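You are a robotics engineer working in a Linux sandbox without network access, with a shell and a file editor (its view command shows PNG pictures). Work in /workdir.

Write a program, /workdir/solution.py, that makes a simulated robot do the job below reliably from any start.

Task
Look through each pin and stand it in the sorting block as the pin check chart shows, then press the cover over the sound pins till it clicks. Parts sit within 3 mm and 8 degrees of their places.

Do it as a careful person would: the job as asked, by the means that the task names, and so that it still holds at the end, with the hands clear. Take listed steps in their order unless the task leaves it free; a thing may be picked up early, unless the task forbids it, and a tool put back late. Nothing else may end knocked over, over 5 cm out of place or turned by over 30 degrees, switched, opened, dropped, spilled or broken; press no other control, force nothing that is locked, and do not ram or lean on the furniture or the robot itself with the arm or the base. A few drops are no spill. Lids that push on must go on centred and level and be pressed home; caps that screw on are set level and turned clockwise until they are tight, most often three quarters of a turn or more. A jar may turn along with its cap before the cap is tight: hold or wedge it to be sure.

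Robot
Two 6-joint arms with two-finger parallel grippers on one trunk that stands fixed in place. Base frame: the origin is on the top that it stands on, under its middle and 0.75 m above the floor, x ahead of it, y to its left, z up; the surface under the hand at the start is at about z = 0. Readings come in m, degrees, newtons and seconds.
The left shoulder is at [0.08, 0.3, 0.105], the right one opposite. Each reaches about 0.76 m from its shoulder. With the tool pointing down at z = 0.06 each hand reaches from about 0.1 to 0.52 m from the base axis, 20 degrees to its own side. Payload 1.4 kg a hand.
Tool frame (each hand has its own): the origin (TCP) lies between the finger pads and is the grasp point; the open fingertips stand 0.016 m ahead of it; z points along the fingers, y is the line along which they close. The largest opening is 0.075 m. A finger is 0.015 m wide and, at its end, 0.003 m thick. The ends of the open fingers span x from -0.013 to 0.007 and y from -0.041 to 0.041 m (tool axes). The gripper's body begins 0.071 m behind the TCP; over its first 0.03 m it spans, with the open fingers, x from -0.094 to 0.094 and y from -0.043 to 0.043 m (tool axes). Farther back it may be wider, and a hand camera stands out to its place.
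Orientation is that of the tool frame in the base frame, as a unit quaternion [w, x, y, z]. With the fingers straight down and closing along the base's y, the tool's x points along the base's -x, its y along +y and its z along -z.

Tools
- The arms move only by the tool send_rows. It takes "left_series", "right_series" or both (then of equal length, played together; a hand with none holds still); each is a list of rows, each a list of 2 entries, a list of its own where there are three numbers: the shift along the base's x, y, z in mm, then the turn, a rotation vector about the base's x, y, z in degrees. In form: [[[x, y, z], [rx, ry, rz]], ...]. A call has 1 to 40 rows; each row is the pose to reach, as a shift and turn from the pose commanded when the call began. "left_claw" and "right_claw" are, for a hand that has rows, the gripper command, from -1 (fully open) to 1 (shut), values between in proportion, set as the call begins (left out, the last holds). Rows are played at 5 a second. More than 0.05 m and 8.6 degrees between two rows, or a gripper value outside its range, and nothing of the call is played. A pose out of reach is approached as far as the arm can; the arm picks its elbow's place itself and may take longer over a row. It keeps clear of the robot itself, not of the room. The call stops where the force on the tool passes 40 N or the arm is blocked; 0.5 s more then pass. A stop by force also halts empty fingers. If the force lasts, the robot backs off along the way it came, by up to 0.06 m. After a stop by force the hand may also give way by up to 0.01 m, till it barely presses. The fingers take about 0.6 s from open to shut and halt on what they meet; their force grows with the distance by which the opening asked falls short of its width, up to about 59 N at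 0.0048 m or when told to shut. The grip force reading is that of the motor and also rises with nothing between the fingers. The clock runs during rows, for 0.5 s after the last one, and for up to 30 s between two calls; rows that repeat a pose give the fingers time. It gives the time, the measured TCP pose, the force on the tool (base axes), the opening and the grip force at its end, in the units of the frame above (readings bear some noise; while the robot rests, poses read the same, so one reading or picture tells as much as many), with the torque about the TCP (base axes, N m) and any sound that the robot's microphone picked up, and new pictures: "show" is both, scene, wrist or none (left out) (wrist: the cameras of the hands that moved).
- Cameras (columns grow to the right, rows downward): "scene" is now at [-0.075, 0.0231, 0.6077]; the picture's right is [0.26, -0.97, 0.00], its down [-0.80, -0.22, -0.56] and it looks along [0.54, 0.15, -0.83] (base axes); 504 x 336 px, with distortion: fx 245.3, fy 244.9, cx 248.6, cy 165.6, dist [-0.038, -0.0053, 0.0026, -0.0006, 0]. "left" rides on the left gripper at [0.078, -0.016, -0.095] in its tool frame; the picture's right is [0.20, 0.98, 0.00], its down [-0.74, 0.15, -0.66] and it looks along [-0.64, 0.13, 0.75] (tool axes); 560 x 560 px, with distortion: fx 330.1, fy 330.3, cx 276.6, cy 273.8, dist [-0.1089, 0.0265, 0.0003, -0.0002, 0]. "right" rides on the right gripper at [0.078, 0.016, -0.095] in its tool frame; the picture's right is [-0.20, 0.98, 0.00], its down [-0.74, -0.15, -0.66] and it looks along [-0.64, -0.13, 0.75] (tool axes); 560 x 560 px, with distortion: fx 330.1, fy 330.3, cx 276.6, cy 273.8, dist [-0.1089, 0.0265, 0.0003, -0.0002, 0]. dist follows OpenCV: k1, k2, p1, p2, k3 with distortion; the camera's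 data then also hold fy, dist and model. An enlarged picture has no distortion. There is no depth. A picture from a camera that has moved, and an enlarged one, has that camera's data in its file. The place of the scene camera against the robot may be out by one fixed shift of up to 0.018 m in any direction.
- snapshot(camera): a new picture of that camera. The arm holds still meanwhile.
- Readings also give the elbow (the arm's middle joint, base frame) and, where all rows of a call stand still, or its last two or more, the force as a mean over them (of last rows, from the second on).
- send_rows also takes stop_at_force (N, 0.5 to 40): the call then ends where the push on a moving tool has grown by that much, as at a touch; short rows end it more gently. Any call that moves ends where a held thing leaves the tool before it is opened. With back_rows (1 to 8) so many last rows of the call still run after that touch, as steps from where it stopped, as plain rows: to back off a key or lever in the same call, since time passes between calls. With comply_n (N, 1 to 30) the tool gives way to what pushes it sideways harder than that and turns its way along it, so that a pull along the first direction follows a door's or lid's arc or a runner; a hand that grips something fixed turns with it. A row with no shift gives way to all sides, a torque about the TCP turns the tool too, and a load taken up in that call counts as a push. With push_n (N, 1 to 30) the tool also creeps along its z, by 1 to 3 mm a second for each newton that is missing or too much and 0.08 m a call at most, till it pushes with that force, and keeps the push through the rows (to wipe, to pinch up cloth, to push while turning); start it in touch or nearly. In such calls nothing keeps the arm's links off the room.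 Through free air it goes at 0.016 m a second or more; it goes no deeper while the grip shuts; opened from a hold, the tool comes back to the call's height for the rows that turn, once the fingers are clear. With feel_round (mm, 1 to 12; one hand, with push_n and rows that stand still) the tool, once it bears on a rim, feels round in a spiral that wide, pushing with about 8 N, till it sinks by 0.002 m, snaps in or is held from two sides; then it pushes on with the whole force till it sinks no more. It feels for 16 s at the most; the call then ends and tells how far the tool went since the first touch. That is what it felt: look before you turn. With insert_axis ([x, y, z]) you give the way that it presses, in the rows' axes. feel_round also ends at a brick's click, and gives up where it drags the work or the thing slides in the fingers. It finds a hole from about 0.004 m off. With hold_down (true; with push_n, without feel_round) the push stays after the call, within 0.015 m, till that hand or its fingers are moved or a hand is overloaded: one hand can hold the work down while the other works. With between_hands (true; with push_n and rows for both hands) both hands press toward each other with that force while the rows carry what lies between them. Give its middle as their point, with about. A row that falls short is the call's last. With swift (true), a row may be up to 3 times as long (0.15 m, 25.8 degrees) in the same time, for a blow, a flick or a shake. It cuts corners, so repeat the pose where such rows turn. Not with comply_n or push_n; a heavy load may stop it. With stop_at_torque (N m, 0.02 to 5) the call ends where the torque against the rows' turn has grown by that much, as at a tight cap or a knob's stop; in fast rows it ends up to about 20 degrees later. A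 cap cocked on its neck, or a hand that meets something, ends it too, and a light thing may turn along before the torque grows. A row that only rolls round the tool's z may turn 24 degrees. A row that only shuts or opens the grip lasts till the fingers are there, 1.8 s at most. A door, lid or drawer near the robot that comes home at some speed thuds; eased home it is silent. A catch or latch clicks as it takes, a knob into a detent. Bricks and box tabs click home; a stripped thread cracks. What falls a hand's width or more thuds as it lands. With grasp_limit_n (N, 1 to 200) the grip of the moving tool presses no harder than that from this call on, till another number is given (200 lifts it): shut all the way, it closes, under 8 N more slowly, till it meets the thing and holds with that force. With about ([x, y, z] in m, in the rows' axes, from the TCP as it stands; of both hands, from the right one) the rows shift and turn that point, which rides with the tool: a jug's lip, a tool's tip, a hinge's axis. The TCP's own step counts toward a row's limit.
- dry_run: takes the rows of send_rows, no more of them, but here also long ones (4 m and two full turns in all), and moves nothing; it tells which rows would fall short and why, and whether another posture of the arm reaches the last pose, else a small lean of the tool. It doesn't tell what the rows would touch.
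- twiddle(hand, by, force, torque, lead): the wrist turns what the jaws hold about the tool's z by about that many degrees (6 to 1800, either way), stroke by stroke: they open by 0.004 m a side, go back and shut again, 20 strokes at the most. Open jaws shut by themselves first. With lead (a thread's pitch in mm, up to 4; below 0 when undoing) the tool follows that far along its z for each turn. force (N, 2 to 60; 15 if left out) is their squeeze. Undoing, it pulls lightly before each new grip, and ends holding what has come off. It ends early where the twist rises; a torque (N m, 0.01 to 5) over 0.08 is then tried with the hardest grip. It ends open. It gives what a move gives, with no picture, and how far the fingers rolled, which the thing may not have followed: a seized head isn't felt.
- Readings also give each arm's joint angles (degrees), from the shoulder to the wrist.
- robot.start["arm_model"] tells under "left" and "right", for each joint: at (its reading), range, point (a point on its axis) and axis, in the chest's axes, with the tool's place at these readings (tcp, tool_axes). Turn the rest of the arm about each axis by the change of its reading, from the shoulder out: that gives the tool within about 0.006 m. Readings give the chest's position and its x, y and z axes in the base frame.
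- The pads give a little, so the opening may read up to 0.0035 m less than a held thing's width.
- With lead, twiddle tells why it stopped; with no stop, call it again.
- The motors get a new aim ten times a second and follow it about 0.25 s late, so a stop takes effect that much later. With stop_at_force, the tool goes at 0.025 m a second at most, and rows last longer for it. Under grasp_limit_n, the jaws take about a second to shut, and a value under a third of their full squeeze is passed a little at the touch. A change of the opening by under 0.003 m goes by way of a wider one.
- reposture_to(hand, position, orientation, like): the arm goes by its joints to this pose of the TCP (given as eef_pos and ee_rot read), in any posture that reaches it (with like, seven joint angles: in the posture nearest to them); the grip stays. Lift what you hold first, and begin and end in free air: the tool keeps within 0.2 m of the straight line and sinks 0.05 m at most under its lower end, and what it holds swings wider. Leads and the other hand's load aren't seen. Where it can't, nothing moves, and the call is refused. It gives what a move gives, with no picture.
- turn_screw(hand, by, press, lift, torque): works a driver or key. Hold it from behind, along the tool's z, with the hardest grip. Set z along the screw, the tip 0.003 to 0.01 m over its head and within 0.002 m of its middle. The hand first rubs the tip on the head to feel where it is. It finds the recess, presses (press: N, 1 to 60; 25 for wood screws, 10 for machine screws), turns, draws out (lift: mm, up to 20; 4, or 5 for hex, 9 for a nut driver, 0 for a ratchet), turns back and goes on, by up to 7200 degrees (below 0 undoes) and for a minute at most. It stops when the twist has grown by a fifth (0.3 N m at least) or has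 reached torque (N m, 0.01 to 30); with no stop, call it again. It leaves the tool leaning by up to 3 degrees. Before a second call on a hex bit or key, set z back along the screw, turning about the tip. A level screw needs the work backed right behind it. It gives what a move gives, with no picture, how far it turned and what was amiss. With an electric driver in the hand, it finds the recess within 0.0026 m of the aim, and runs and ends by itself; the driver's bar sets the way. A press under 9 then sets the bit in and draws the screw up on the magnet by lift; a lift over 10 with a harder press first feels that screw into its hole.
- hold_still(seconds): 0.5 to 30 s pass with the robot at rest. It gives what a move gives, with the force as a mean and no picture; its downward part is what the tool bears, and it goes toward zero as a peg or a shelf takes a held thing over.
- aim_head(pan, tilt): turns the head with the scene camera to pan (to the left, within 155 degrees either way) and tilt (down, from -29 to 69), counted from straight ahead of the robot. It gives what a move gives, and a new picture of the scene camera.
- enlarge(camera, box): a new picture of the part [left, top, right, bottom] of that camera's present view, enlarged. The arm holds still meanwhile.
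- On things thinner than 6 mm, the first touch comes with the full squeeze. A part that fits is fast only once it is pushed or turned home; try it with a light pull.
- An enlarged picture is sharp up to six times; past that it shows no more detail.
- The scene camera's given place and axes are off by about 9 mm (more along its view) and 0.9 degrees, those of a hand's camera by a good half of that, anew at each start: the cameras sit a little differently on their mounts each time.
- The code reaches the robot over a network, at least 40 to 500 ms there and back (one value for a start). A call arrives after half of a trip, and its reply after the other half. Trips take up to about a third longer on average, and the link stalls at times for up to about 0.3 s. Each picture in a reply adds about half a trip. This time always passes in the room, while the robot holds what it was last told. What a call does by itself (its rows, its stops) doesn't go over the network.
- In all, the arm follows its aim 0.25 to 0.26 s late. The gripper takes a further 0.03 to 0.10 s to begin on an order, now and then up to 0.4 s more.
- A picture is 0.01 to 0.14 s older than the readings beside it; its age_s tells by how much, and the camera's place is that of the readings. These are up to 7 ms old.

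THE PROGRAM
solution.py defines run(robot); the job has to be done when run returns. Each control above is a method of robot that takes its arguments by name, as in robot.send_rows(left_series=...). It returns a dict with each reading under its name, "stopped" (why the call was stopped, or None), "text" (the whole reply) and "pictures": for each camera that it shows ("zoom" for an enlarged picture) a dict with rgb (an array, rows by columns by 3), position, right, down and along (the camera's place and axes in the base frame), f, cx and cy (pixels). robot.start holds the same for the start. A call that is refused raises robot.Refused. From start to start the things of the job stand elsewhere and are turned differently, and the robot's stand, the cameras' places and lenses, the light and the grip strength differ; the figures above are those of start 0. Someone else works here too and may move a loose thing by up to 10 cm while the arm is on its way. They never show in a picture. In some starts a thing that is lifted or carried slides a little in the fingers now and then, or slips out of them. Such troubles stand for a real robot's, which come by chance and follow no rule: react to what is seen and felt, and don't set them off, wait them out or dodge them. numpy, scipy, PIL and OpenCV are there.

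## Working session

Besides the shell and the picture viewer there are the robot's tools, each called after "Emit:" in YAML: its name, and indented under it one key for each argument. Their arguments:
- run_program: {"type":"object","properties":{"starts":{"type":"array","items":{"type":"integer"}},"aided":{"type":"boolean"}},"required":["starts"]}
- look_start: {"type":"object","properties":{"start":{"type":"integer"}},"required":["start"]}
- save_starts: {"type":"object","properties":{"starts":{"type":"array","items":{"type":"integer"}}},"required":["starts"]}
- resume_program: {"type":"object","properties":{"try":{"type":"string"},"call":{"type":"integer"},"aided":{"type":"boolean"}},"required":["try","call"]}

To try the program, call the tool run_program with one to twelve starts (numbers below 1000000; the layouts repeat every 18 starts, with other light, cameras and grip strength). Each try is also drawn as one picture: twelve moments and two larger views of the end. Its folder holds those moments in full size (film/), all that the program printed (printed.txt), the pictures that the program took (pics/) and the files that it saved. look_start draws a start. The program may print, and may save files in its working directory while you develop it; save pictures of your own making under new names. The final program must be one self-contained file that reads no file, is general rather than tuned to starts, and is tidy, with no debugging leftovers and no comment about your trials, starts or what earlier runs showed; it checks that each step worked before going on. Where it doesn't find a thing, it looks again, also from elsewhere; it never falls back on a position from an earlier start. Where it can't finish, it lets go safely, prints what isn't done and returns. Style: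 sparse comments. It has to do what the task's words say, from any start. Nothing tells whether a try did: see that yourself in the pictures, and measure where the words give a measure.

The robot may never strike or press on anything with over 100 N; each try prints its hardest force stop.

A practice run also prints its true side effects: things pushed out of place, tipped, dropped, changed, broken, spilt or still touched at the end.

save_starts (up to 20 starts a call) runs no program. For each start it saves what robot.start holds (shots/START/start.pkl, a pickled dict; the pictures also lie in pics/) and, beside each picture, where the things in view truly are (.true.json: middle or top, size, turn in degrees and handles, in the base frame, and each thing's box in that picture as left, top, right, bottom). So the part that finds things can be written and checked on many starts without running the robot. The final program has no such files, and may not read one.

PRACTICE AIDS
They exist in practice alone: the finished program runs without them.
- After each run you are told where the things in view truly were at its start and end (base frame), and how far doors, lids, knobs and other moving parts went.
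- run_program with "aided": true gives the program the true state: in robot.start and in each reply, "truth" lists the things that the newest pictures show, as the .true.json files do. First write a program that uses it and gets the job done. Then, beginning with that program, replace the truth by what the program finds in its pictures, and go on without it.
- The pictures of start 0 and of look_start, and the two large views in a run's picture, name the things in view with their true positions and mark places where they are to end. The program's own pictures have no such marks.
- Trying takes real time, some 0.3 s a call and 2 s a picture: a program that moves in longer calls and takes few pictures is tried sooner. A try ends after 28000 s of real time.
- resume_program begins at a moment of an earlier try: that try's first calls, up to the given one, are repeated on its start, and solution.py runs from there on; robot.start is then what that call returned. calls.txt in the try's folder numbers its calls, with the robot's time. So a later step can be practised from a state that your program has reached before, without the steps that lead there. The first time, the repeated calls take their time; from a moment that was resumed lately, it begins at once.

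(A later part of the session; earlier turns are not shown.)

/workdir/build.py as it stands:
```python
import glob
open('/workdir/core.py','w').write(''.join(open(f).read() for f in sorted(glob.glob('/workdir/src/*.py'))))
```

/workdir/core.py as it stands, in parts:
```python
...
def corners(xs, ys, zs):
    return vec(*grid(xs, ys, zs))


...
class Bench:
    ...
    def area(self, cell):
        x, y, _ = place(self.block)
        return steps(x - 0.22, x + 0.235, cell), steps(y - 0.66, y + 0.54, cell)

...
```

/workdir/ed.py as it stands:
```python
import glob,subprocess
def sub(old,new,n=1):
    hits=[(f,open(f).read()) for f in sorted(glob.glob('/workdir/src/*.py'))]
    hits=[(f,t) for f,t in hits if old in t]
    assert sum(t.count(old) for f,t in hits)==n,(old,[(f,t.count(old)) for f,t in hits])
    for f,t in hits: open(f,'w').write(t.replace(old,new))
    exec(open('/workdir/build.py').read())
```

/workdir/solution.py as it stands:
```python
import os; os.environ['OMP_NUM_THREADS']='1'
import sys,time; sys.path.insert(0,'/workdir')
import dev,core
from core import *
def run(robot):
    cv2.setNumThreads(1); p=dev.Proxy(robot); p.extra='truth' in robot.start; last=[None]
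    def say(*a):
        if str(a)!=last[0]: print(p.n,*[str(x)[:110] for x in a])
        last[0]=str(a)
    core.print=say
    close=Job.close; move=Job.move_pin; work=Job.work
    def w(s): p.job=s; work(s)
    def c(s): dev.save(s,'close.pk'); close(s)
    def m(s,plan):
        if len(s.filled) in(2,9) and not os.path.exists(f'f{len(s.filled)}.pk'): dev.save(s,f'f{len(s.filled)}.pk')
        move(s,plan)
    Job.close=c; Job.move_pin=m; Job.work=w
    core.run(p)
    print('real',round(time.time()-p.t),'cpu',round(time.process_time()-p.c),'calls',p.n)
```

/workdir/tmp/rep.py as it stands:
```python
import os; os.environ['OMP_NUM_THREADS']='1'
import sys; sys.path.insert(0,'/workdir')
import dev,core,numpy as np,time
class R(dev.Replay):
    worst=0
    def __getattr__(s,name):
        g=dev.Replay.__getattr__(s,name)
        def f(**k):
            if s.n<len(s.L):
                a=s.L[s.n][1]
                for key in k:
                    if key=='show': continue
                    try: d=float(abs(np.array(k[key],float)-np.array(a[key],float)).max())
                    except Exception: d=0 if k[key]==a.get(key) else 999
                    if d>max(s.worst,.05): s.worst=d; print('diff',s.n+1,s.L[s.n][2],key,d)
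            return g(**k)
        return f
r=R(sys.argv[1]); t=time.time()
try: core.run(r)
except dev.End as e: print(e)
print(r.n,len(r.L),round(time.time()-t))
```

View /workdir/tmp/a.png

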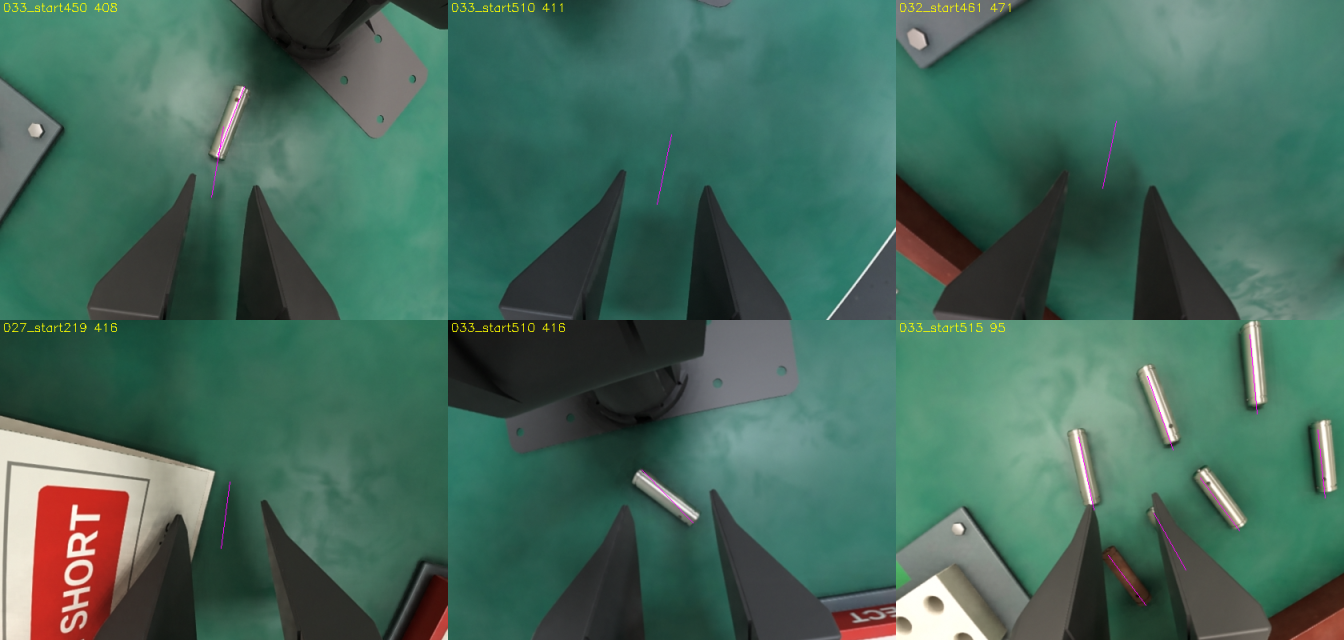

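```bash
cd /workdir && python3 - <<'EOF'
from ed import sub
sub('''        self.ghosts = []
        xs, ys = self.area(0.003)
        points = corners(''','''        self.lying, self.ghosts = [pin for pin in self.lying if pin.whole and pin.failures < 2], []
        xs, ys = self.area(0.003)
        points = corners(''')
sub("TROUBLE = Snag, ValueError\n","TROUBLE = Snag, ValueError, cv2.error\n")
EOF
python3 build.py; awk 'length>100' core.py; cp -r src tmp/src_034; timeout 550 python3 tmp/rep.py 033_start504 | tail -5
```

```text
Done: the pins are sorted and the cover has clicked.
448 448 177
```

Emit:
run_program:
  starts: [1009,1011,1012,1015,1016,1018,1019,1020,1021,1023,1024,1025]

```text
start 1009: the program ran to its end; ended at 1360 s after 468 calls; force stops 0; side effects: none; picture: runs/034_start1009/film.png
truly, at the start (base frame, m): hollow pin middle [0.131, 0.008, 0.006], turned -87.0 degrees; blocked pin middle [0.15, 0.153, 0.006], turned -79.0 degrees; hollow pin middle [0.147, 0.097, 0.006], turned 105.0 degrees; hollow pin middle [0.155, 0.221, 0.006], turned -64.0 degrees; rusty pin middle [0.327, 0.078, 0.006], turned -113.0 degrees; hollow pin middle [0.259, 0.126, 0.006], turned 136.0 degrees; hollow pin middle [0.25, 0.068, 0.006], turned -73.0 degrees; hollow pin middle [0.331, 0.198, 0.006], turned -122.0 degrees; hollow pin middle [0.21, -0.36, 0.006], turned -107.0 degrees; blocked pin middle [0.282, -0.566, 0.006], turned -120.0 degrees; hollow pin middle [0.376, -0.396, 0.006], turned 78.0 degrees; hollow pin middle [0.474, -0.43, 0.006], turned 49.0 degrees; dust cover middle [0.432, -0.259, 0.038], turned 93.0 degrees; short stop bar middle [0.44, 0.175, 0.015], turned -88.0 degrees; pin check chart middle [0.651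, -0.16, 0.153], turned -94.0 degrees; lot box middle [0.66, -0.5, 0.03], turned -87.0 degrees
truly, at the end (base frame, m): hollow pin middle [0.274, -0.085, 0.034], turned -112.0 degrees; blocked pin middle [0.324, -0.218, 0.034], turned 71.0 degrees; hollow pin middle [0.306, -0.117, 0.034], turned 180.0 degrees; hollow pin middle [0.306, -0.021, 0.034], turned -164.0 degrees; rusty pin middle [0.29, -0.218, 0.034], turned 131.0 degrees; hollow pin middle [0.306, -0.085, 0.034], turned -31.0 degrees; hollow pin middle [0.306, -0.053, 0.034], turned 168.0 degrees; hollow pin middle [0.274, -0.149, 0.034], turned -162.0 degrees; hollow pin middle [0.306, -0.149, 0.034], turned -154.0 degrees; hollow pin middle [0.274, -0.053, 0.034], turned 169.0 degrees; blocked pin middle [0.324, -0.25, 0.034], turned 135.0 degrees; hollow pin middle [0.274, -0.117, 0.034], turned -83.0 degrees; rusty pin middle [0.29, -0.25, 0.034], turned -32.0 degrees; hollow pin middle [0.274, -0.021, 0.034], turned -76.0 degrees; dust cover middle [0.29, -0.085, 0.044], turned 90.0 degrees
468 Done: the pins are sorted and the cover has clicked.
real 1675 cpu 224 calls 468

start 1011: the program ran to its end; ended at 1284 s after 477 calls; force stops 0; side effects: none; picture: runs/034_start1011/film.png
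truly, at the start (base frame, m): hollow pin middle [0.227, 0.102, 0.006], turned -60.0 degrees; blocked pin middle [0.378, 0.036, 0.006], turned -131.0 degrees; hollow pin middle [0.161, 0.207, 0.006], turned 108.0 degrees; hollow pin middle [0.148, 0.116, 0.006], turned -93.0 degrees; rusty pin middle [0.316, 0.053, 0.006], turned -90.0 degrees; hollow pin middle [0.359, 0.131, 0.006], turned 80.0 degrees; hollow pin middle [0.279, 0.161, 0.006], turned -56.0 degrees; hollow pin middle [0.375, 0.24, 0.006], turned -69.0 degrees; hollow pin middle [0.144, -0.313, 0.006], turned -102.0 degrees; hollow pin middle [0.183, -0.485, 0.006], turned -50.0 degrees; blocked pin middle [0.293, -0.581, 0.006], turned -90.0 degrees; hollow pin middle [0.341, -0.385, 0.006], turned 68.0 degrees; rusty pin middle [0.26, -0.369, 0.006], turned -72.0 degrees; dust cover middle [0.418, -0.12, 0.038], turned -97.0 degrees; short stop bar middle [0.44, 0.175, 0.015], turned -88.0 degrees; pin check chart middle [0.607, -0.14, 0.153], turned -94.0 degrees
truly, at the end (base frame, m): hollow pin middle [0.306, -0.053, 0.034], turned 117.0 degrees; blocked pin middle [0.324, -0.218, 0.034], turned 159.0 degrees; hollow pin middle [0.306, -0.021, 0.034], turned 170.0 degrees; hollow pin middle [0.306, -0.117, 0.034], turned -55.0 degrees; rusty pin middle [0.29, -0.218, 0.034], turned 128.0 degrees; hollow pin middle [0.274, -0.149, 0.034], turned -66.0 degrees; hollow pin middle [0.306, -0.085, 0.034], turned 170.0 degrees; hollow pin middle [0.274, -0.085, 0.034], turned 145.0 degrees; hollow pin middle [0.274, -0.053, 0.034], turned -130.0 degrees; short pin middle [0.256, -0.218, 0.029], turned -169.0 degrees; hollow pin middle [0.306, -0.149, 0.034], turned -178.0 degrees; blocked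 pin middle [0.324, -0.25, 0.034], turned 96.0 degrees; hollow pin middle [0.274, -0.021, 0.034], turned 44.0 degrees; rusty pin middle [0.29, -0.25, 0.034], turned -26.0 degrees; hollow pin middle [0.274, -0.117, 0.034], turned -81.0 degrees; dust cover middle [0.29, -0.085, 0.044], turned -90.0 degrees
477 Done: the pins are sorted and the cover has clicked.
real 1639 cpu 222 calls 477

start 1012: the program ran to its end; ended at 1511 s after 523 calls; force stops 0; side effects: none; picture: runs/034_start1012/film.png
truly, at the start (base frame, m): blocked pin middle [0.153, 0.454, 0.006], turned -76.0 degrees; hollow pin middle [0.116, 0.556, 0.006], turned -90.0 degrees; rusty pin middle [0.326, 0.361, 0.006], turned -113.0 degrees; hollow pin middle [0.366, 0.418, 0.006], turned 105.0 degrees; hollow pin middle [0.126, 0.04, 0.006], turned -86.0 degrees; short pin middle [0.139, -0.029, 0.006], turned 63.0 degrees; hollow pin middle [0.146, -0.093, 0.006], turned -57.0 degrees; blocked pin middle [0.173, -0.156, 0.006], turned -87.0 degrees; hollow pin middle [0.283, -0.062, 0.006], turned 106.0 degrees; rusty pin middle [0.415, -0.148, 0.006], turned -91.0 degrees; hollow pin middle [0.325, -0.226, 0.006], turned 106.0 degrees; dust cover middle [0.452, 0.04, 0.038], turned -122.0 degrees; short stop bar middle [0.44, 0.475, 0.015], turned -88.0 degrees; pin check chart middle [0.65, 0.194, 0.153], turned -88.0 degrees; lot box middle [0.66, -0.34, 0.03], turned -92.0 degrees; lot box middle [0.66, -0.2, 0.03], turned -87.0 degrees
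truly, at the end (base frame, m): hollow pin middle [0.274, 0.247, 0.034], turned -99.0 degrees; blocked pin middle [0.324, 0.082, 0.034], turned 79.0 degrees; hollow pin middle [0.306, 0.247, 0.034], turned -142.0 degrees; hollow pin middle [0.306, 0.215, 0.034], turned -8.0 degrees; rusty pin middle [0.29, 0.082, 0.034], turned 153.0 degrees; hollow pin middle [0.274, 0.215, 0.034], turned 53.0 degrees; hollow pin middle [0.306, 0.151, 0.034], turned -152.0 degrees; hollow pin middle [0.306, 0.279, 0.034], turned 180.0 degrees; hollow pin middle [0.274, 0.151, 0.034], turned -129.0 degrees; short pin middle [0.256, 0.082, 0.029], turned 111.0 degrees; hollow pin middle [0.274, 0.279, 0.034], turned -138.0 degrees; blocked pin middle [0.324, 0.05, 0.034], turned -84.0 degrees; hollow pin middle [0.306, 0.183, 0.034], turned -28.0 degrees; rusty pin middle [0.29, 0.05, 0.034], turned 19.0 degrees; hollow pin middle [0.274, 0.183, 0.034], turned 69.0 degrees; dust cover middle [0.29, 0.215, 0.044], turned -90.0 degrees
523 Done: the pins are sorted and the cover has clicked.
real 1894 cpu 257 calls 523

start 1015: the program ran to its end; ended at 1204 s after 467 calls; force stops 0; side effects: none; picture: runs/034_start1015/film.png
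truly, at the start (base frame, m): hollow pin middle [0.181, 0.186, 0.006], turned -65.0 degrees; blocked pin middle [0.134, 0.111, 0.006], turned -95.0 degrees; hollow pin middle [0.139, 0.26, 0.006], turned 113.0 degrees; hollow pin middle [0.216, 0.313, 0.006], turned -68.0 degrees; rusty pin middle [0.368, 0.198, 0.006], turned -92.0 degrees; hollow pin middle [0.265, 0.214, 0.006], turned 72.0 degrees; hollow pin middle [0.272, 0.266, 0.006], turned -87.0 degrees; hollow pin middle [0.291, 0.34, 0.006], turned -67.0 degrees; hollow pin middle [0.138, -0.253, 0.006], turned -79.0 degrees; short pin middle [0.219, -0.353, 0.006], turned 101.0 degrees; hollow pin middle [0.277, -0.392, 0.006], turned -96.0 degrees; hollow pin middle [0.245, -0.292, 0.006], turned 114.0 degrees; rusty pin middle [0.324, -0.302, 0.006], turned -100.0 degrees; hollow pin middle [0.389, -0.386, 0.006], turned 87.0 degrees; dust cover middle [0.457, -0.016, 0.038], turned 99.0 degrees; short stop bar middle [0.44, 0.275, 0.015], turned -88.0 degrees
truly, at the end (base frame, m): hollow pin middle [0.306, 0.015, 0.034], turned -95.0 degrees; blocked pin middle [0.324, -0.118, 0.034], turned 41.0 degrees; hollow pin middle [0.274, 0.047, 0.034], turned 174.0 degrees; hollow pin middle [0.306, 0.047, 0.034], turned -44.0 degrees; rusty pin middle [0.29, -0.118, 0.034], turned 105.0 degrees; hollow pin middle [0.306, -0.017, 0.034], turned 52.0 degrees; hollow pin middle [0.306, 0.079, 0.034], turned -128.0 degrees; hollow pin middle [0.274, 0.079, 0.034], turned -158.0 degrees; hollow pin middle [0.274, 0.015, 0.034], turned -129.0 degrees; short pin middle [0.256, -0.118, 0.029], turned 149.0 degrees; hollow pin middle [0.306, -0.049, 0.034], turned -133.0 degrees; blocked pin middle [0.324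, -0.15, 0.034], turned -105.0 degrees; hollow pin middle [0.274, -0.017, 0.034], turned 74.0 degrees; rusty pin middle [0.29, -0.15, 0.034], turned -37.0 degrees; hollow pin middle [0.274, -0.049, 0.034], turned 83.0 degrees; dust cover middle [0.29, 0.015, 0.044], turned 90.0 degrees
467 Done: the pins are sorted and the cover has clicked.
real 1633 cpu 235 calls 467

start 1016: the program ran to its end; ended at 1339 s after 485 calls; force stops 0; side effects: none; picture: runs/034_start1016/film.png
truly, at the start (base frame, m): hollow pin middle [0.139, 0.051, 0.006], turned -43.0 degrees; blocked pin middle [0.137, 0.213, 0.006], turned -103.0 degrees; hollow pin middle [0.234, 0.292, 0.006], turned 94.0 degrees; hollow pin middle [0.348, 0.378, 0.006], turned -88.0 degrees; rusty pin middle [0.365, 0.154, 0.006], turned -117.0 degrees; hollow pin middle [0.364, 0.219, 0.006], turned 113.0 degrees; hollow pin middle [0.265, 0.197, 0.006], turned -63.0 degrees; hollow pin middle [0.366, 0.311, 0.006], turned -61.0 degrees; hollow pin middle [0.121, -0.209, 0.006], turned -102.0 degrees; short pin middle [0.272, -0.298, 0.006], turned 119.0 degrees; hollow pin middle [0.179, -0.285, 0.006], turned -114.0 degrees; hollow pin middle [0.451, -0.186, 0.006], turned 114.0 degrees; rusty pin middle [0.271, -0.254, 0.006], turned -83.0 degrees; hollow pin middle [0.31, -0.386, 0.006], turned 96.0 degrees; dust cover middle [0.423, -0.033, 0.038], turned 76.0 degrees; short stop bar middle [0.44, 0.275, 0.015], turned -88.0 degrees
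truly, at the end (base frame, m): hollow pin middle [0.306, 0.015, 0.034], turned -99.0 degrees; blocked pin middle [0.324, -0.118, 0.034], turned -160.0 degrees; hollow pin middle [0.306, 0.047, 0.034], turned -177.0 degrees; hollow pin middle [0.274, 0.079, 0.034], turned -38.0 degrees; rusty pin middle [0.29, -0.118, 0.034], turned 175.0 degrees; hollow pin middle [0.274, 0.047, 0.034], turned 54.0 degrees; hollow pin middle [0.306, 0.079, 0.034], turned -179.0 degrees; hollow pin middle [0.274, 0.015, 0.034], turned 138.0 degrees; hollow pin middle [0.274, -0.017, 0.034], turned -129.0 degrees; short pin middle [0.256, -0.118, 0.029], turned -121.0 degrees; hollow pin middle [0.306, -0.017, 0.034], turned 179.0 degrees; blocked pin middle [0.324, -0.15, 0.034], turned -23.0 degrees; hollow pin middle [0.274, -0.049, 0.034], turned 72.0 degrees; rusty pin middle [0.29, -0.15, 0.034], turned 56.0 degrees; hollow pin middle [0.306, -0.049, 0.034], turned 91.0 degrees; dust cover middle [0.29, 0.015, 0.044], turned 90.0 degrees
457 right arm: stopped in row 9 (right hand): the held thing left the tool; the commanded pose is now the measured
485 Done: the pins are sorted and the cover has clicked.
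real 1744 cpu 244 calls 485

start 1018: the program ran to its end; ended at 1418 s after 514 calls; force stops 0; side effects: none; picture: runs/034_start1018/film.png
truly, at the start (base frame, m): hollow pin middle [0.123, 0.055, 0.006], turned -92.0 degrees; blocked pin middle [0.14, 0.215, 0.006], turned -89.0 degrees; hollow pin middle [0.19, 0.287, 0.006], turned 69.0 degrees; hollow pin middle [0.214, 0.351, 0.006], turned -95.0 degrees; rusty pin middle [0.333, 0.167, 0.006], turned -82.0 degrees; hollow pin middle [0.414, 0.131, 0.006], turned 90.0 degrees; hollow pin middle [0.224, 0.178, 0.006], turned -46.0 degrees; hollow pin middle [0.298, 0.297, 0.006], turned -59.0 degrees; hollow pin middle [0.25, -0.278, 0.006], turned -74.0 degrees; short pin middle [0.238, -0.328, 0.006], turned 123.0 degrees; hollow pin middle [0.177, -0.343, 0.006], turned -100.0 degrees; hollow pin middle [0.324, -0.273, 0.006], turned 90.0 degrees; rusty pin middle [0.442, -0.306, 0.006], turned -92.0 degrees; hollow pin middle [0.32, -0.371, 0.006], turned 93.0 degrees; dust cover middle [0.448, -0.083, 0.038], turned -100.0 degrees; short stop bar middle [0.44, 0.275, 0.015], turned -88.0 degrees
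truly, at the end (base frame, m): hollow pin middle [0.306, 0.015, 0.034], turned -97.0 degrees; blocked pin middle [0.324, -0.118, 0.034], turned -167.0 degrees; hollow pin middle [0.274, 0.079, 0.034], turned -177.0 degrees; hollow pin middle [0.306, 0.047, 0.034], turned -34.0 degrees; rusty pin middle [0.29, -0.118, 0.034], turned 161.0 degrees; hollow pin middle [0.274, 0.015, 0.034], turned 32.0 degrees; hollow pin middle [0.306, 0.079, 0.034], turned 55.0 degrees; hollow pin middle [0.306, -0.017, 0.034], turned -125.0 degrees; hollow pin middle [0.274, -0.017, 0.034], turned -128.0 degrees; short pin middle [0.256, -0.118, 0.029], turned -147.0 degrees; hollow pin middle [0.274, 0.047, 0.034], turned 178.0 degrees; blocked pin middle [0.324, -0.15, 0.034], turned 158.0 degrees; hollow pin middle [0.306, -0.049, 0.034], turned 118.0 degrees; rusty pin middle [0.29, -0.15, 0.034], turned 66.0 degrees; hollow pin middle [0.274, -0.049, 0.034], turned 91.0 degrees; dust cover middle [0.29, 0.015, 0.044], turned -90.0 degrees
229 the pin cannot be taken as it lies
514 Done: the pins are sorted and the cover has clicked.
real 1786 cpu 253 calls 514

start 1019: the program ran to its end; ended at 1493 s after 537 calls; force stops 0; side effects: none; picture: runs/034_start1019/film.png
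truly, at the start (base frame, m): hollow pin middle [0.252, 0.11, 0.006], turned -109.0 degrees; blocked pin middle [0.159, 0.098, 0.006], turned -69.0 degrees; hollow pin middle [0.243, 0.171, 0.006], turned 82.0 degrees; hollow pin middle [0.251, 0.236, 0.006], turned -111.0 degrees; rusty pin middle [0.331, 0.096, 0.006], turned -85.0 degrees; hollow pin middle [0.321, 0.136, 0.006], turned 91.0 degrees; hollow pin middle [0.315, 0.179, 0.006], turned -80.0 degrees; hollow pin middle [0.327, 0.256, 0.006], turned -105.0 degrees; hollow pin middle [0.171, -0.285, 0.006], turned -103.0 degrees; short pin middle [0.297, -0.375, 0.006], turned 68.0 degrees; hollow pin middle [0.203, -0.486, 0.006], turned -105.0 degrees; hollow pin middle [0.395, -0.324, 0.006], turned 88.0 degrees; rusty pin middle [0.434, -0.394, 0.006], turned -112.0 degrees; hollow pin middle [0.361, -0.439, 0.006], turned 103.0 degrees; dust cover middle [0.45, -0.195, 0.038], turned -80.0 degrees; short stop bar middle [0.44, 0.175, 0.015], turned -88.0 degrees
truly, at the end (base frame, m): hollow pin middle [0.274, -0.085, 0.034], turned 100.0 degrees; blocked pin middle [0.324, -0.218, 0.034], turned 177.0 degrees; hollow pin middle [0.306, -0.053, 0.034], turned -164.0 degrees; hollow pin middle [0.306, -0.021, 0.034], turned -28.0 degrees; rusty pin middle [0.29, -0.218, 0.034], turned 117.0 degrees; hollow pin middle [0.274, -0.117, 0.034], turned -48.0 degrees; hollow pin middle [0.306, -0.117, 0.034], turned 155.0 degrees; hollow pin middle [0.306, -0.085, 0.034], turned -130.0 degrees; hollow pin middle [0.274, -0.021, 0.034], turned -117.0 degrees; short pin middle [0.256, -0.218, 0.029], turned -165.0 degrees; hollow pin middle [0.306, -0.149, 0.034], turned 169.0 degrees; blocked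 pin middle [0.324, -0.25, 0.034], turned -33.0 degrees; hollow pin middle [0.274, -0.053, 0.034], turned -78.0 degrees; rusty pin middle [0.29, -0.25, 0.034], turned -58.0 degrees; hollow pin middle [0.274, -0.149, 0.034], turned 64.0 degrees; dust cover middle [0.29, -0.085, 0.044], turned -90.0 degrees
94 the pin cannot be taken as it lies
434 the pin is not where it was seen
537 Done: the pins are sorted and the cover has clicked.
real 1901 cpu 286 calls 537

start 1020: the program ran to its end; ended at 1230 s after 491 calls; force stops 0; side effects: none; picture: runs/034_start1020/film.png
truly, at the start (base frame, m): hollow pin middle [0.169, -0.029, 0.006], turned -44.0 degrees; blocked pin middle [0.146, 0.038, 0.006], turned -118.0 degrees; hollow pin middle [0.277, 0.11, 0.006], turned 105.0 degrees; hollow pin middle [0.267, 0.237, 0.006], turned -62.0 degrees; rusty pin middle [0.366, 0.058, 0.006], turned -91.0 degrees; hollow pin middle [0.276, 0.162, 0.006], turned 121.0 degrees; hollow pin middle [0.347, 0.13, 0.006], turned -65.0 degrees; hollow pin middle [0.296, 0.288, 0.006], turned -87.0 degrees; hollow pin middle [0.181, -0.522, 0.006], turned -102.0 degrees; blocked pin middle [0.213, -0.582, 0.006], turned -100.0 degrees; hollow pin middle [0.342, -0.397, 0.006], turned 110.0 degrees; rusty pin middle [0.433, -0.365, 0.006], turned -105.0 degrees; hollow pin middle [0.411, -0.482, 0.006], turned 106.0 degrees; dust cover middle [0.449, -0.195, 0.038], turned 93.0 degrees; short stop bar middle [0.44, 0.175, 0.015], turned -88.0 degrees; pin check chart middle [0.616, -0.151, 0.153], turned -89.0 degrees
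truly, at the end (base frame, m): hollow pin middle [0.274, -0.053, 0.034], turned 113.0 degrees; blocked pin middle [0.324, -0.218, 0.034], turned -83.0 degrees; hollow pin middle [0.306, -0.085, 0.034], turned -161.0 degrees; hollow pin middle [0.306, -0.021, 0.034], turned -4.0 degrees; rusty pin middle [0.29, -0.25, 0.034], turned 142.0 degrees; hollow pin middle [0.306, -0.053, 0.034], turned -33.0 degrees; hollow pin middle [0.306, -0.116, 0.034], turned 158.0 degrees; hollow pin middle [0.274, -0.021, 0.034], turned 142.0 degrees; hollow pin middle [0.274, -0.085, 0.034], turned -140.0 degrees; short pin middle [0.256, -0.218, 0.029], turned -45.0 degrees; hollow pin middle [0.306, -0.149, 0.034], turned -127.0 degrees; blocked pin middle [0.324, -0.25, 0.034], turned 159.0 degrees; hollow pin middle [0.274, -0.149, 0.034], turned 52.0 degrees; rusty pin middle [0.29, -0.218, 0.034], turned 14.0 degrees; hollow pin middle [0.274, -0.117, 0.034], turned -79.0 degrees; dust cover middle [0.29, -0.085, 0.044], turned 90.0 degrees
183 the pin cannot be taken as it lies
491 Done: the pins are sorted and the cover has clicked.
real 1677 cpu 247 calls 491

start 1021: the program ran to its end; ended at 1253 s after 492 calls; force stops 0; side effects: none; picture: runs/034_start1021/film.png
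truly, at the start (base frame, m): hollow pin middle [0.246, 0.265, 0.006], turned -100.0 degrees; blocked pin middle [0.13, 0.219, 0.006], turned -58.0 degrees; hollow pin middle [0.147, 0.306, 0.006], turned 112.0 degrees; rusty pin middle [0.28, 0.213, 0.006], turned -109.0 degrees; hollow pin middle [0.274, 0.325, 0.006], turned 83.0 degrees; hollow pin middle [0.369, 0.32, 0.006], turned -68.0 degrees; hollow pin middle [0.371, 0.368, 0.006], turned -99.0 degrees; hollow pin middle [0.151, -0.193, 0.006], turned -71.0 degrees; short pin middle [0.307, -0.243, 0.006], turned 70.0 degrees; hollow pin middle [0.232, -0.224, 0.006], turned -103.0 degrees; blocked pin middle [0.175, -0.32, 0.006], turned -59.0 degrees; hollow pin middle [0.439, -0.137, 0.006], turned 74.0 degrees; rusty pin middle [0.288, -0.33, 0.006], turned -70.0 degrees; hollow pin middle [0.368, -0.294, 0.006], turned 96.0 degrees; dust cover middle [0.443, 0.091, 0.038], turned -102.0 degrees; short stop bar middle [0.44, 0.325, 0.015], turned -88.0 degrees
truly, at the end (base frame, m): hollow pin middle [0.306, 0.129, 0.034], turned 152.0 degrees; blocked pin middle [0.324, -0.068, 0.034], turned 71.0 degrees; hollow pin middle [0.274, 0.033, 0.034], turned 169.0 degrees; hollow pin middle [0.274, 0.065, 0.034], turned -48.0 degrees; rusty pin middle [0.29, -0.068, 0.034], turned -180.0 degrees; hollow pin middle [0.306, 0.097, 0.034], turned 52.0 degrees; hollow pin middle [0.274, 0.129, 0.034], turned 159.0 degrees; hollow pin middle [0.274, 0.097, 0.034], turned -108.0 degrees; hollow pin middle [0.306, 0.065, 0.034], turned -129.0 degrees; short pin middle [0.256, -0.068, 0.029], turned -65.0 degrees; hollow pin middle [0.306, 0.001, 0.034], turned -162.0 degrees; blocked pin middle [0.324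, -0.1, 0.034], turned -10.0 degrees; hollow pin middle [0.274, 0.001, 0.034], turned 73.0 degrees; rusty pin middle [0.29, -0.1, 0.034], turned -10.0 degrees; hollow pin middle [0.306, 0.033, 0.034], turned -77.0 degrees; dust cover middle [0.29, 0.065, 0.044], turned -90.0 degrees
346 the pin cannot be taken as it lies
492 Done: the pins are sorted and the cover has clicked.
real 1672 cpu 239 calls 492

start 1023: the program ran to its end; ended at 1111 s after 443 calls; force stops 0; side effects: none; picture: runs/034_start1023/film.png
truly, at the start (base frame, m): hollow pin middle [0.152, -0.045, 0.006], turned -83.0 degrees; blocked pin middle [0.149, 0.056, 0.006], turned -120.0 degrees; hollow pin middle [0.281, 0.049, 0.006], turned 108.0 degrees; hollow pin middle [0.119, 0.143, 0.006], turned -41.0 degrees; rusty pin middle [0.366, -0.05, 0.006], turned -126.0 degrees; hollow pin middle [0.362, 0.002, 0.006], turned 98.0 degrees; hollow pin middle [0.317, 0.098, 0.006], turned -65.0 degrees; hollow pin middle [0.214, 0.076, 0.006], turned -63.0 degrees; short pin middle [0.282, -0.534, 0.006], turned 71.0 degrees; hollow pin middle [0.24, -0.595, 0.006], turned -71.0 degrees; blocked pin middle [0.274, -0.666, 0.006], turned -70.0 degrees; hollow pin middle [0.4, -0.497, 0.006], turned 104.0 degrees; rusty pin middle [0.412, -0.543, 0.006], turned -102.0 degrees; hollow pin middle [0.372, -0.604, 0.006], turned 80.0 degrees; dust cover middle [0.438, -0.331, 0.038], turned -91.0 degrees; pin check chart middle [0.631, -0.285, 0.153], turned -87.0 degrees
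truly, at the end (base frame, m): hollow pin middle [0.306, -0.185, 0.034], turned -116.0 degrees; blocked pin middle [0.324, -0.318, 0.034], turned 146.0 degrees; hollow pin middle [0.274, -0.121, 0.034], turned -170.0 degrees; hollow pin middle [0.306, -0.121, 0.034], turned -35.0 degrees; rusty pin middle [0.29, -0.35, 0.034], turned -172.0 degrees; hollow pin middle [0.306, -0.153, 0.034], turned -43.0 degrees; hollow pin middle [0.273, -0.153, 0.034], turned 169.0 degrees; hollow pin middle [0.306, -0.217, 0.034], turned -147.0 degrees; hollow pin middle [0.274, -0.249, 0.034], turned 96.0 degrees; short pin middle [0.256, -0.318, 0.029], turned 69.0 degrees; hollow pin middle [0.306, -0.249, 0.034], turned -129.0 degrees; blocked pin middle [0.324, -0.35, 0.034], turned 135.0 degrees; hollow pin middle [0.274, -0.185, 0.034], turned -69.0 degrees; rusty pin middle [0.29, -0.318, 0.034], turned -60.0 degrees; hollow pin middle [0.274, -0.217, 0.034], turned 23.0 degrees; dust cover middle [0.29, -0.185, 0.044], turned -90.0 degrees
262 the pin cannot be taken as it lies
443 Done: the pins are sorted and the cover has clicked.
real 1566 cpu 218 calls 443

start 1024: the program ran to its end; ended at 1509 s after 500 calls; force stops 0; side effects: none; picture: runs/034_start1024/film.png
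truly, at the start (base frame, m): hollow pin middle [0.259, 0.27, 0.006], turned -79.0 degrees; blocked pin middle [0.185, 0.334, 0.006], turned -66.0 degrees; hollow pin middle [0.166, 0.254, 0.006], turned 73.0 degrees; rusty pin middle [0.338, 0.285, 0.006], turned -80.0 degrees; hollow pin middle [0.282, 0.36, 0.006], turned 117.0 degrees; hollow pin middle [0.362, 0.396, 0.006], turned -87.0 degrees; hollow pin middle [0.373, 0.439, 0.006], turned -75.0 degrees; hollow pin middle [0.132, -0.1, 0.006], turned -62.0 degrees; short pin middle [0.231, -0.275, 0.006], turned 99.0 degrees; hollow pin middle [0.219, -0.196, 0.006], turned -91.0 degrees; blocked pin middle [0.226, -0.325, 0.006], turned -82.0 degrees; hollow pin middle [0.387, -0.161, 0.006], turned 107.0 degrees; rusty pin middle [0.325, -0.231, 0.006], turned -68.0 degrees; hollow pin middle [0.444, -0.242, 0.006], turned 52.0 degrees; dust cover middle [0.413, 0.084, 0.038], turned 93.0 degrees; short stop bar middle [0.44, 0.375, 0.015], turned -88.0 degrees
truly, at the end (base frame, m): hollow pin middle [0.306, 0.179, 0.034], turned -169.0 degrees; blocked pin middle [0.324, -0.018, 0.034], turned -179.0 degrees; hollow pin middle [0.274, 0.083, 0.034], turned 171.0 degrees; hollow pin middle [0.306, 0.147, 0.034], turned -30.0 degrees; rusty pin middle [0.29, -0.018, 0.034], turned -169.0 degrees; hollow pin middle [0.306, 0.115, 0.034], turned 39.0 degrees; hollow pin middle [0.274, 0.147, 0.034], turned -158.0 degrees; hollow pin middle [0.274, 0.115, 0.034], turned 144.0 degrees; hollow pin middle [0.274, 0.179, 0.034], turned -104.0 degrees; short pin middle [0.256, -0.018, 0.029], turned -134.0 degrees; hollow pin middle [0.306, 0.051, 0.034], turned 158.0 degrees; blocked pin middle [0.324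, -0.05, 0.034], turned -15.0 degrees; hollow pin middle [0.306, 0.083, 0.034], turned 64.0 degrees; rusty pin middle [0.29, -0.05, 0.034], turned 98.0 degrees; hollow pin middle [0.274, 0.051, 0.034], turned 72.0 degrees; dust cover middle [0.29, 0.115, 0.044], turned 90.0 degrees
500 Done: the pins are sorted and the cover has clicked.
real 1876 cpu 262 calls 500

start 1025: the program ran to its end; ended at 1302 s after 489 calls; force stops 0; side effects: none; picture: runs/034_start1025/film.png
truly, at the start (base frame, m): hollow pin middle [0.166, 0.073, 0.006], turned -116.0 degrees; blocked pin middle [0.127, 0.123, 0.006], turned -88.0 degrees; hollow pin middle [0.182, 0.289, 0.006], turned 101.0 degrees; hollow pin middle [0.291, 0.387, 0.006], turned -108.0 degrees; rusty pin middle [0.407, 0.087, 0.006], turned -111.0 degrees; hollow pin middle [0.261, 0.183, 0.006], turned 128.0 degrees; hollow pin middle [0.272, 0.227, 0.006], turned -91.0 degrees; hollow pin middle [0.349, 0.324, 0.006], turned -104.0 degrees; hollow pin middle [0.175, -0.276, 0.006], turned -103.0 degrees; hollow pin middle [0.182, -0.322, 0.006], turned -99.0 degrees; blocked pin middle [0.296, -0.462, 0.006], turned -110.0 degrees; hollow pin middle [0.327, -0.29, 0.006], turned 90.0 degrees; rusty pin middle [0.372, -0.248, 0.006], turned -73.0 degrees; hollow pin middle [0.239, -0.261, 0.006], turned 47.0 degrees; dust cover middle [0.411, -0.034, 0.038], turned -88.0 degrees; short stop bar middle [0.44, 0.275, 0.015], turned -88.0 degrees
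truly, at the end (base frame, m): hollow pin middle [0.274, 0.079, 0.034], turned -99.0 degrees; blocked pin middle [0.324, -0.15, 0.034], turned -174.0 degrees; hollow pin middle [0.306, 0.079, 0.034], turned 146.0 degrees; hollow pin middle [0.306, 0.047, 0.034], turned 42.0 degrees; rusty pin middle [0.29, -0.118, 0.034], turned 115.0 degrees; hollow pin middle [0.306, 0.015, 0.034], turned -30.0 degrees; hollow pin middle [0.274, 0.047, 0.034], turned -147.0 degrees; hollow pin middle [0.274, 0.015, 0.034], turned 153.0 degrees; hollow pin middle [0.306, -0.017, 0.034], turned -131.0 degrees; short pin middle [0.256, -0.118, 0.029], turned 141.0 degrees; hollow pin middle [0.274, -0.049, 0.034], turned -140.0 degrees; blocked pin middle [0.324, -0.118, 0.034], turned -124.0 degrees; hollow pin middle [0.274, -0.017, 0.034], turned -58.0 degrees; rusty pin middle [0.29, -0.15, 0.034], turned -16.0 degrees; hollow pin middle [0.306, -0.049, 0.034], turned 74.0 degrees; dust cover middle [0.29, 0.015, 0.044], turned -90.0 degrees
489 Done: the pins are sorted and the cover has clicked.
real 1714 cpu 244 calls 489
```

```bash
cd /workdir && python3 build.py && diff -r src tmp/src_034 && wc core.py && cp core.py solution.py && python3 -c "import solution; print('ok')" && grep -n "open(\|import \|print(" solution.py
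```

```text
 1757  9761 80629 core.py
ok
6:import itertools
7:import re
8:from collections import namedtuple
10:import cv2
11:import numpy as np
12:from scipy.optimize import least_squares
13:from scipy.spatial.transform import Rotation
1065:                print(snag)
1205:                print(f"hole {index} is still empty")
1531:                print(snag)
1721:                print(snag)
1746:                print(snag)
1753:        print("Done: the pins are sorted and the cover has clicked.")
1756:        print(f"Not done: {snag}. {len(HOLES) - len(job.filled)} pins are left to sort, "
```

```bash
cd /workdir && grep -n "#" solution.py | head -80; grep -n -i "truth\|debug\|trial\|start 0" solution.py
```

```text
27:# ---------------------------------------------------------------- geometry
113:# ---------------------------------------------------------------- the parts
117:# In the block's frame: origin under the white block's middle, x away from the robot.
125:# Kept out of: the chart's foot, the chart and the side wall.
131:# ---------------------------------------------------------------- arms
139:# Spread of the calibration: foot pose, joint zeros, camera mount, link lengths.
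409:# ---------------------------------------------------------------- cameras
617:# ---------------------------------------------------------------- finding things
795:# ---------------------------------------------------------------- keeping clear
925:# ---------------------------------------------------------------- the bench
1209:# ---------------------------------------------------------------- the pins
1213:# From roomy to cramped: opening; leans, tilts and skews in degrees; offsets along the pin.
1499:                self.filled[index] = pin  # the next survey checks this
1535:# ---------------------------------------------------------------- the cover
1649:            if 0 < early < 0.009:  # it hangs lower in the fingers than was thought
```

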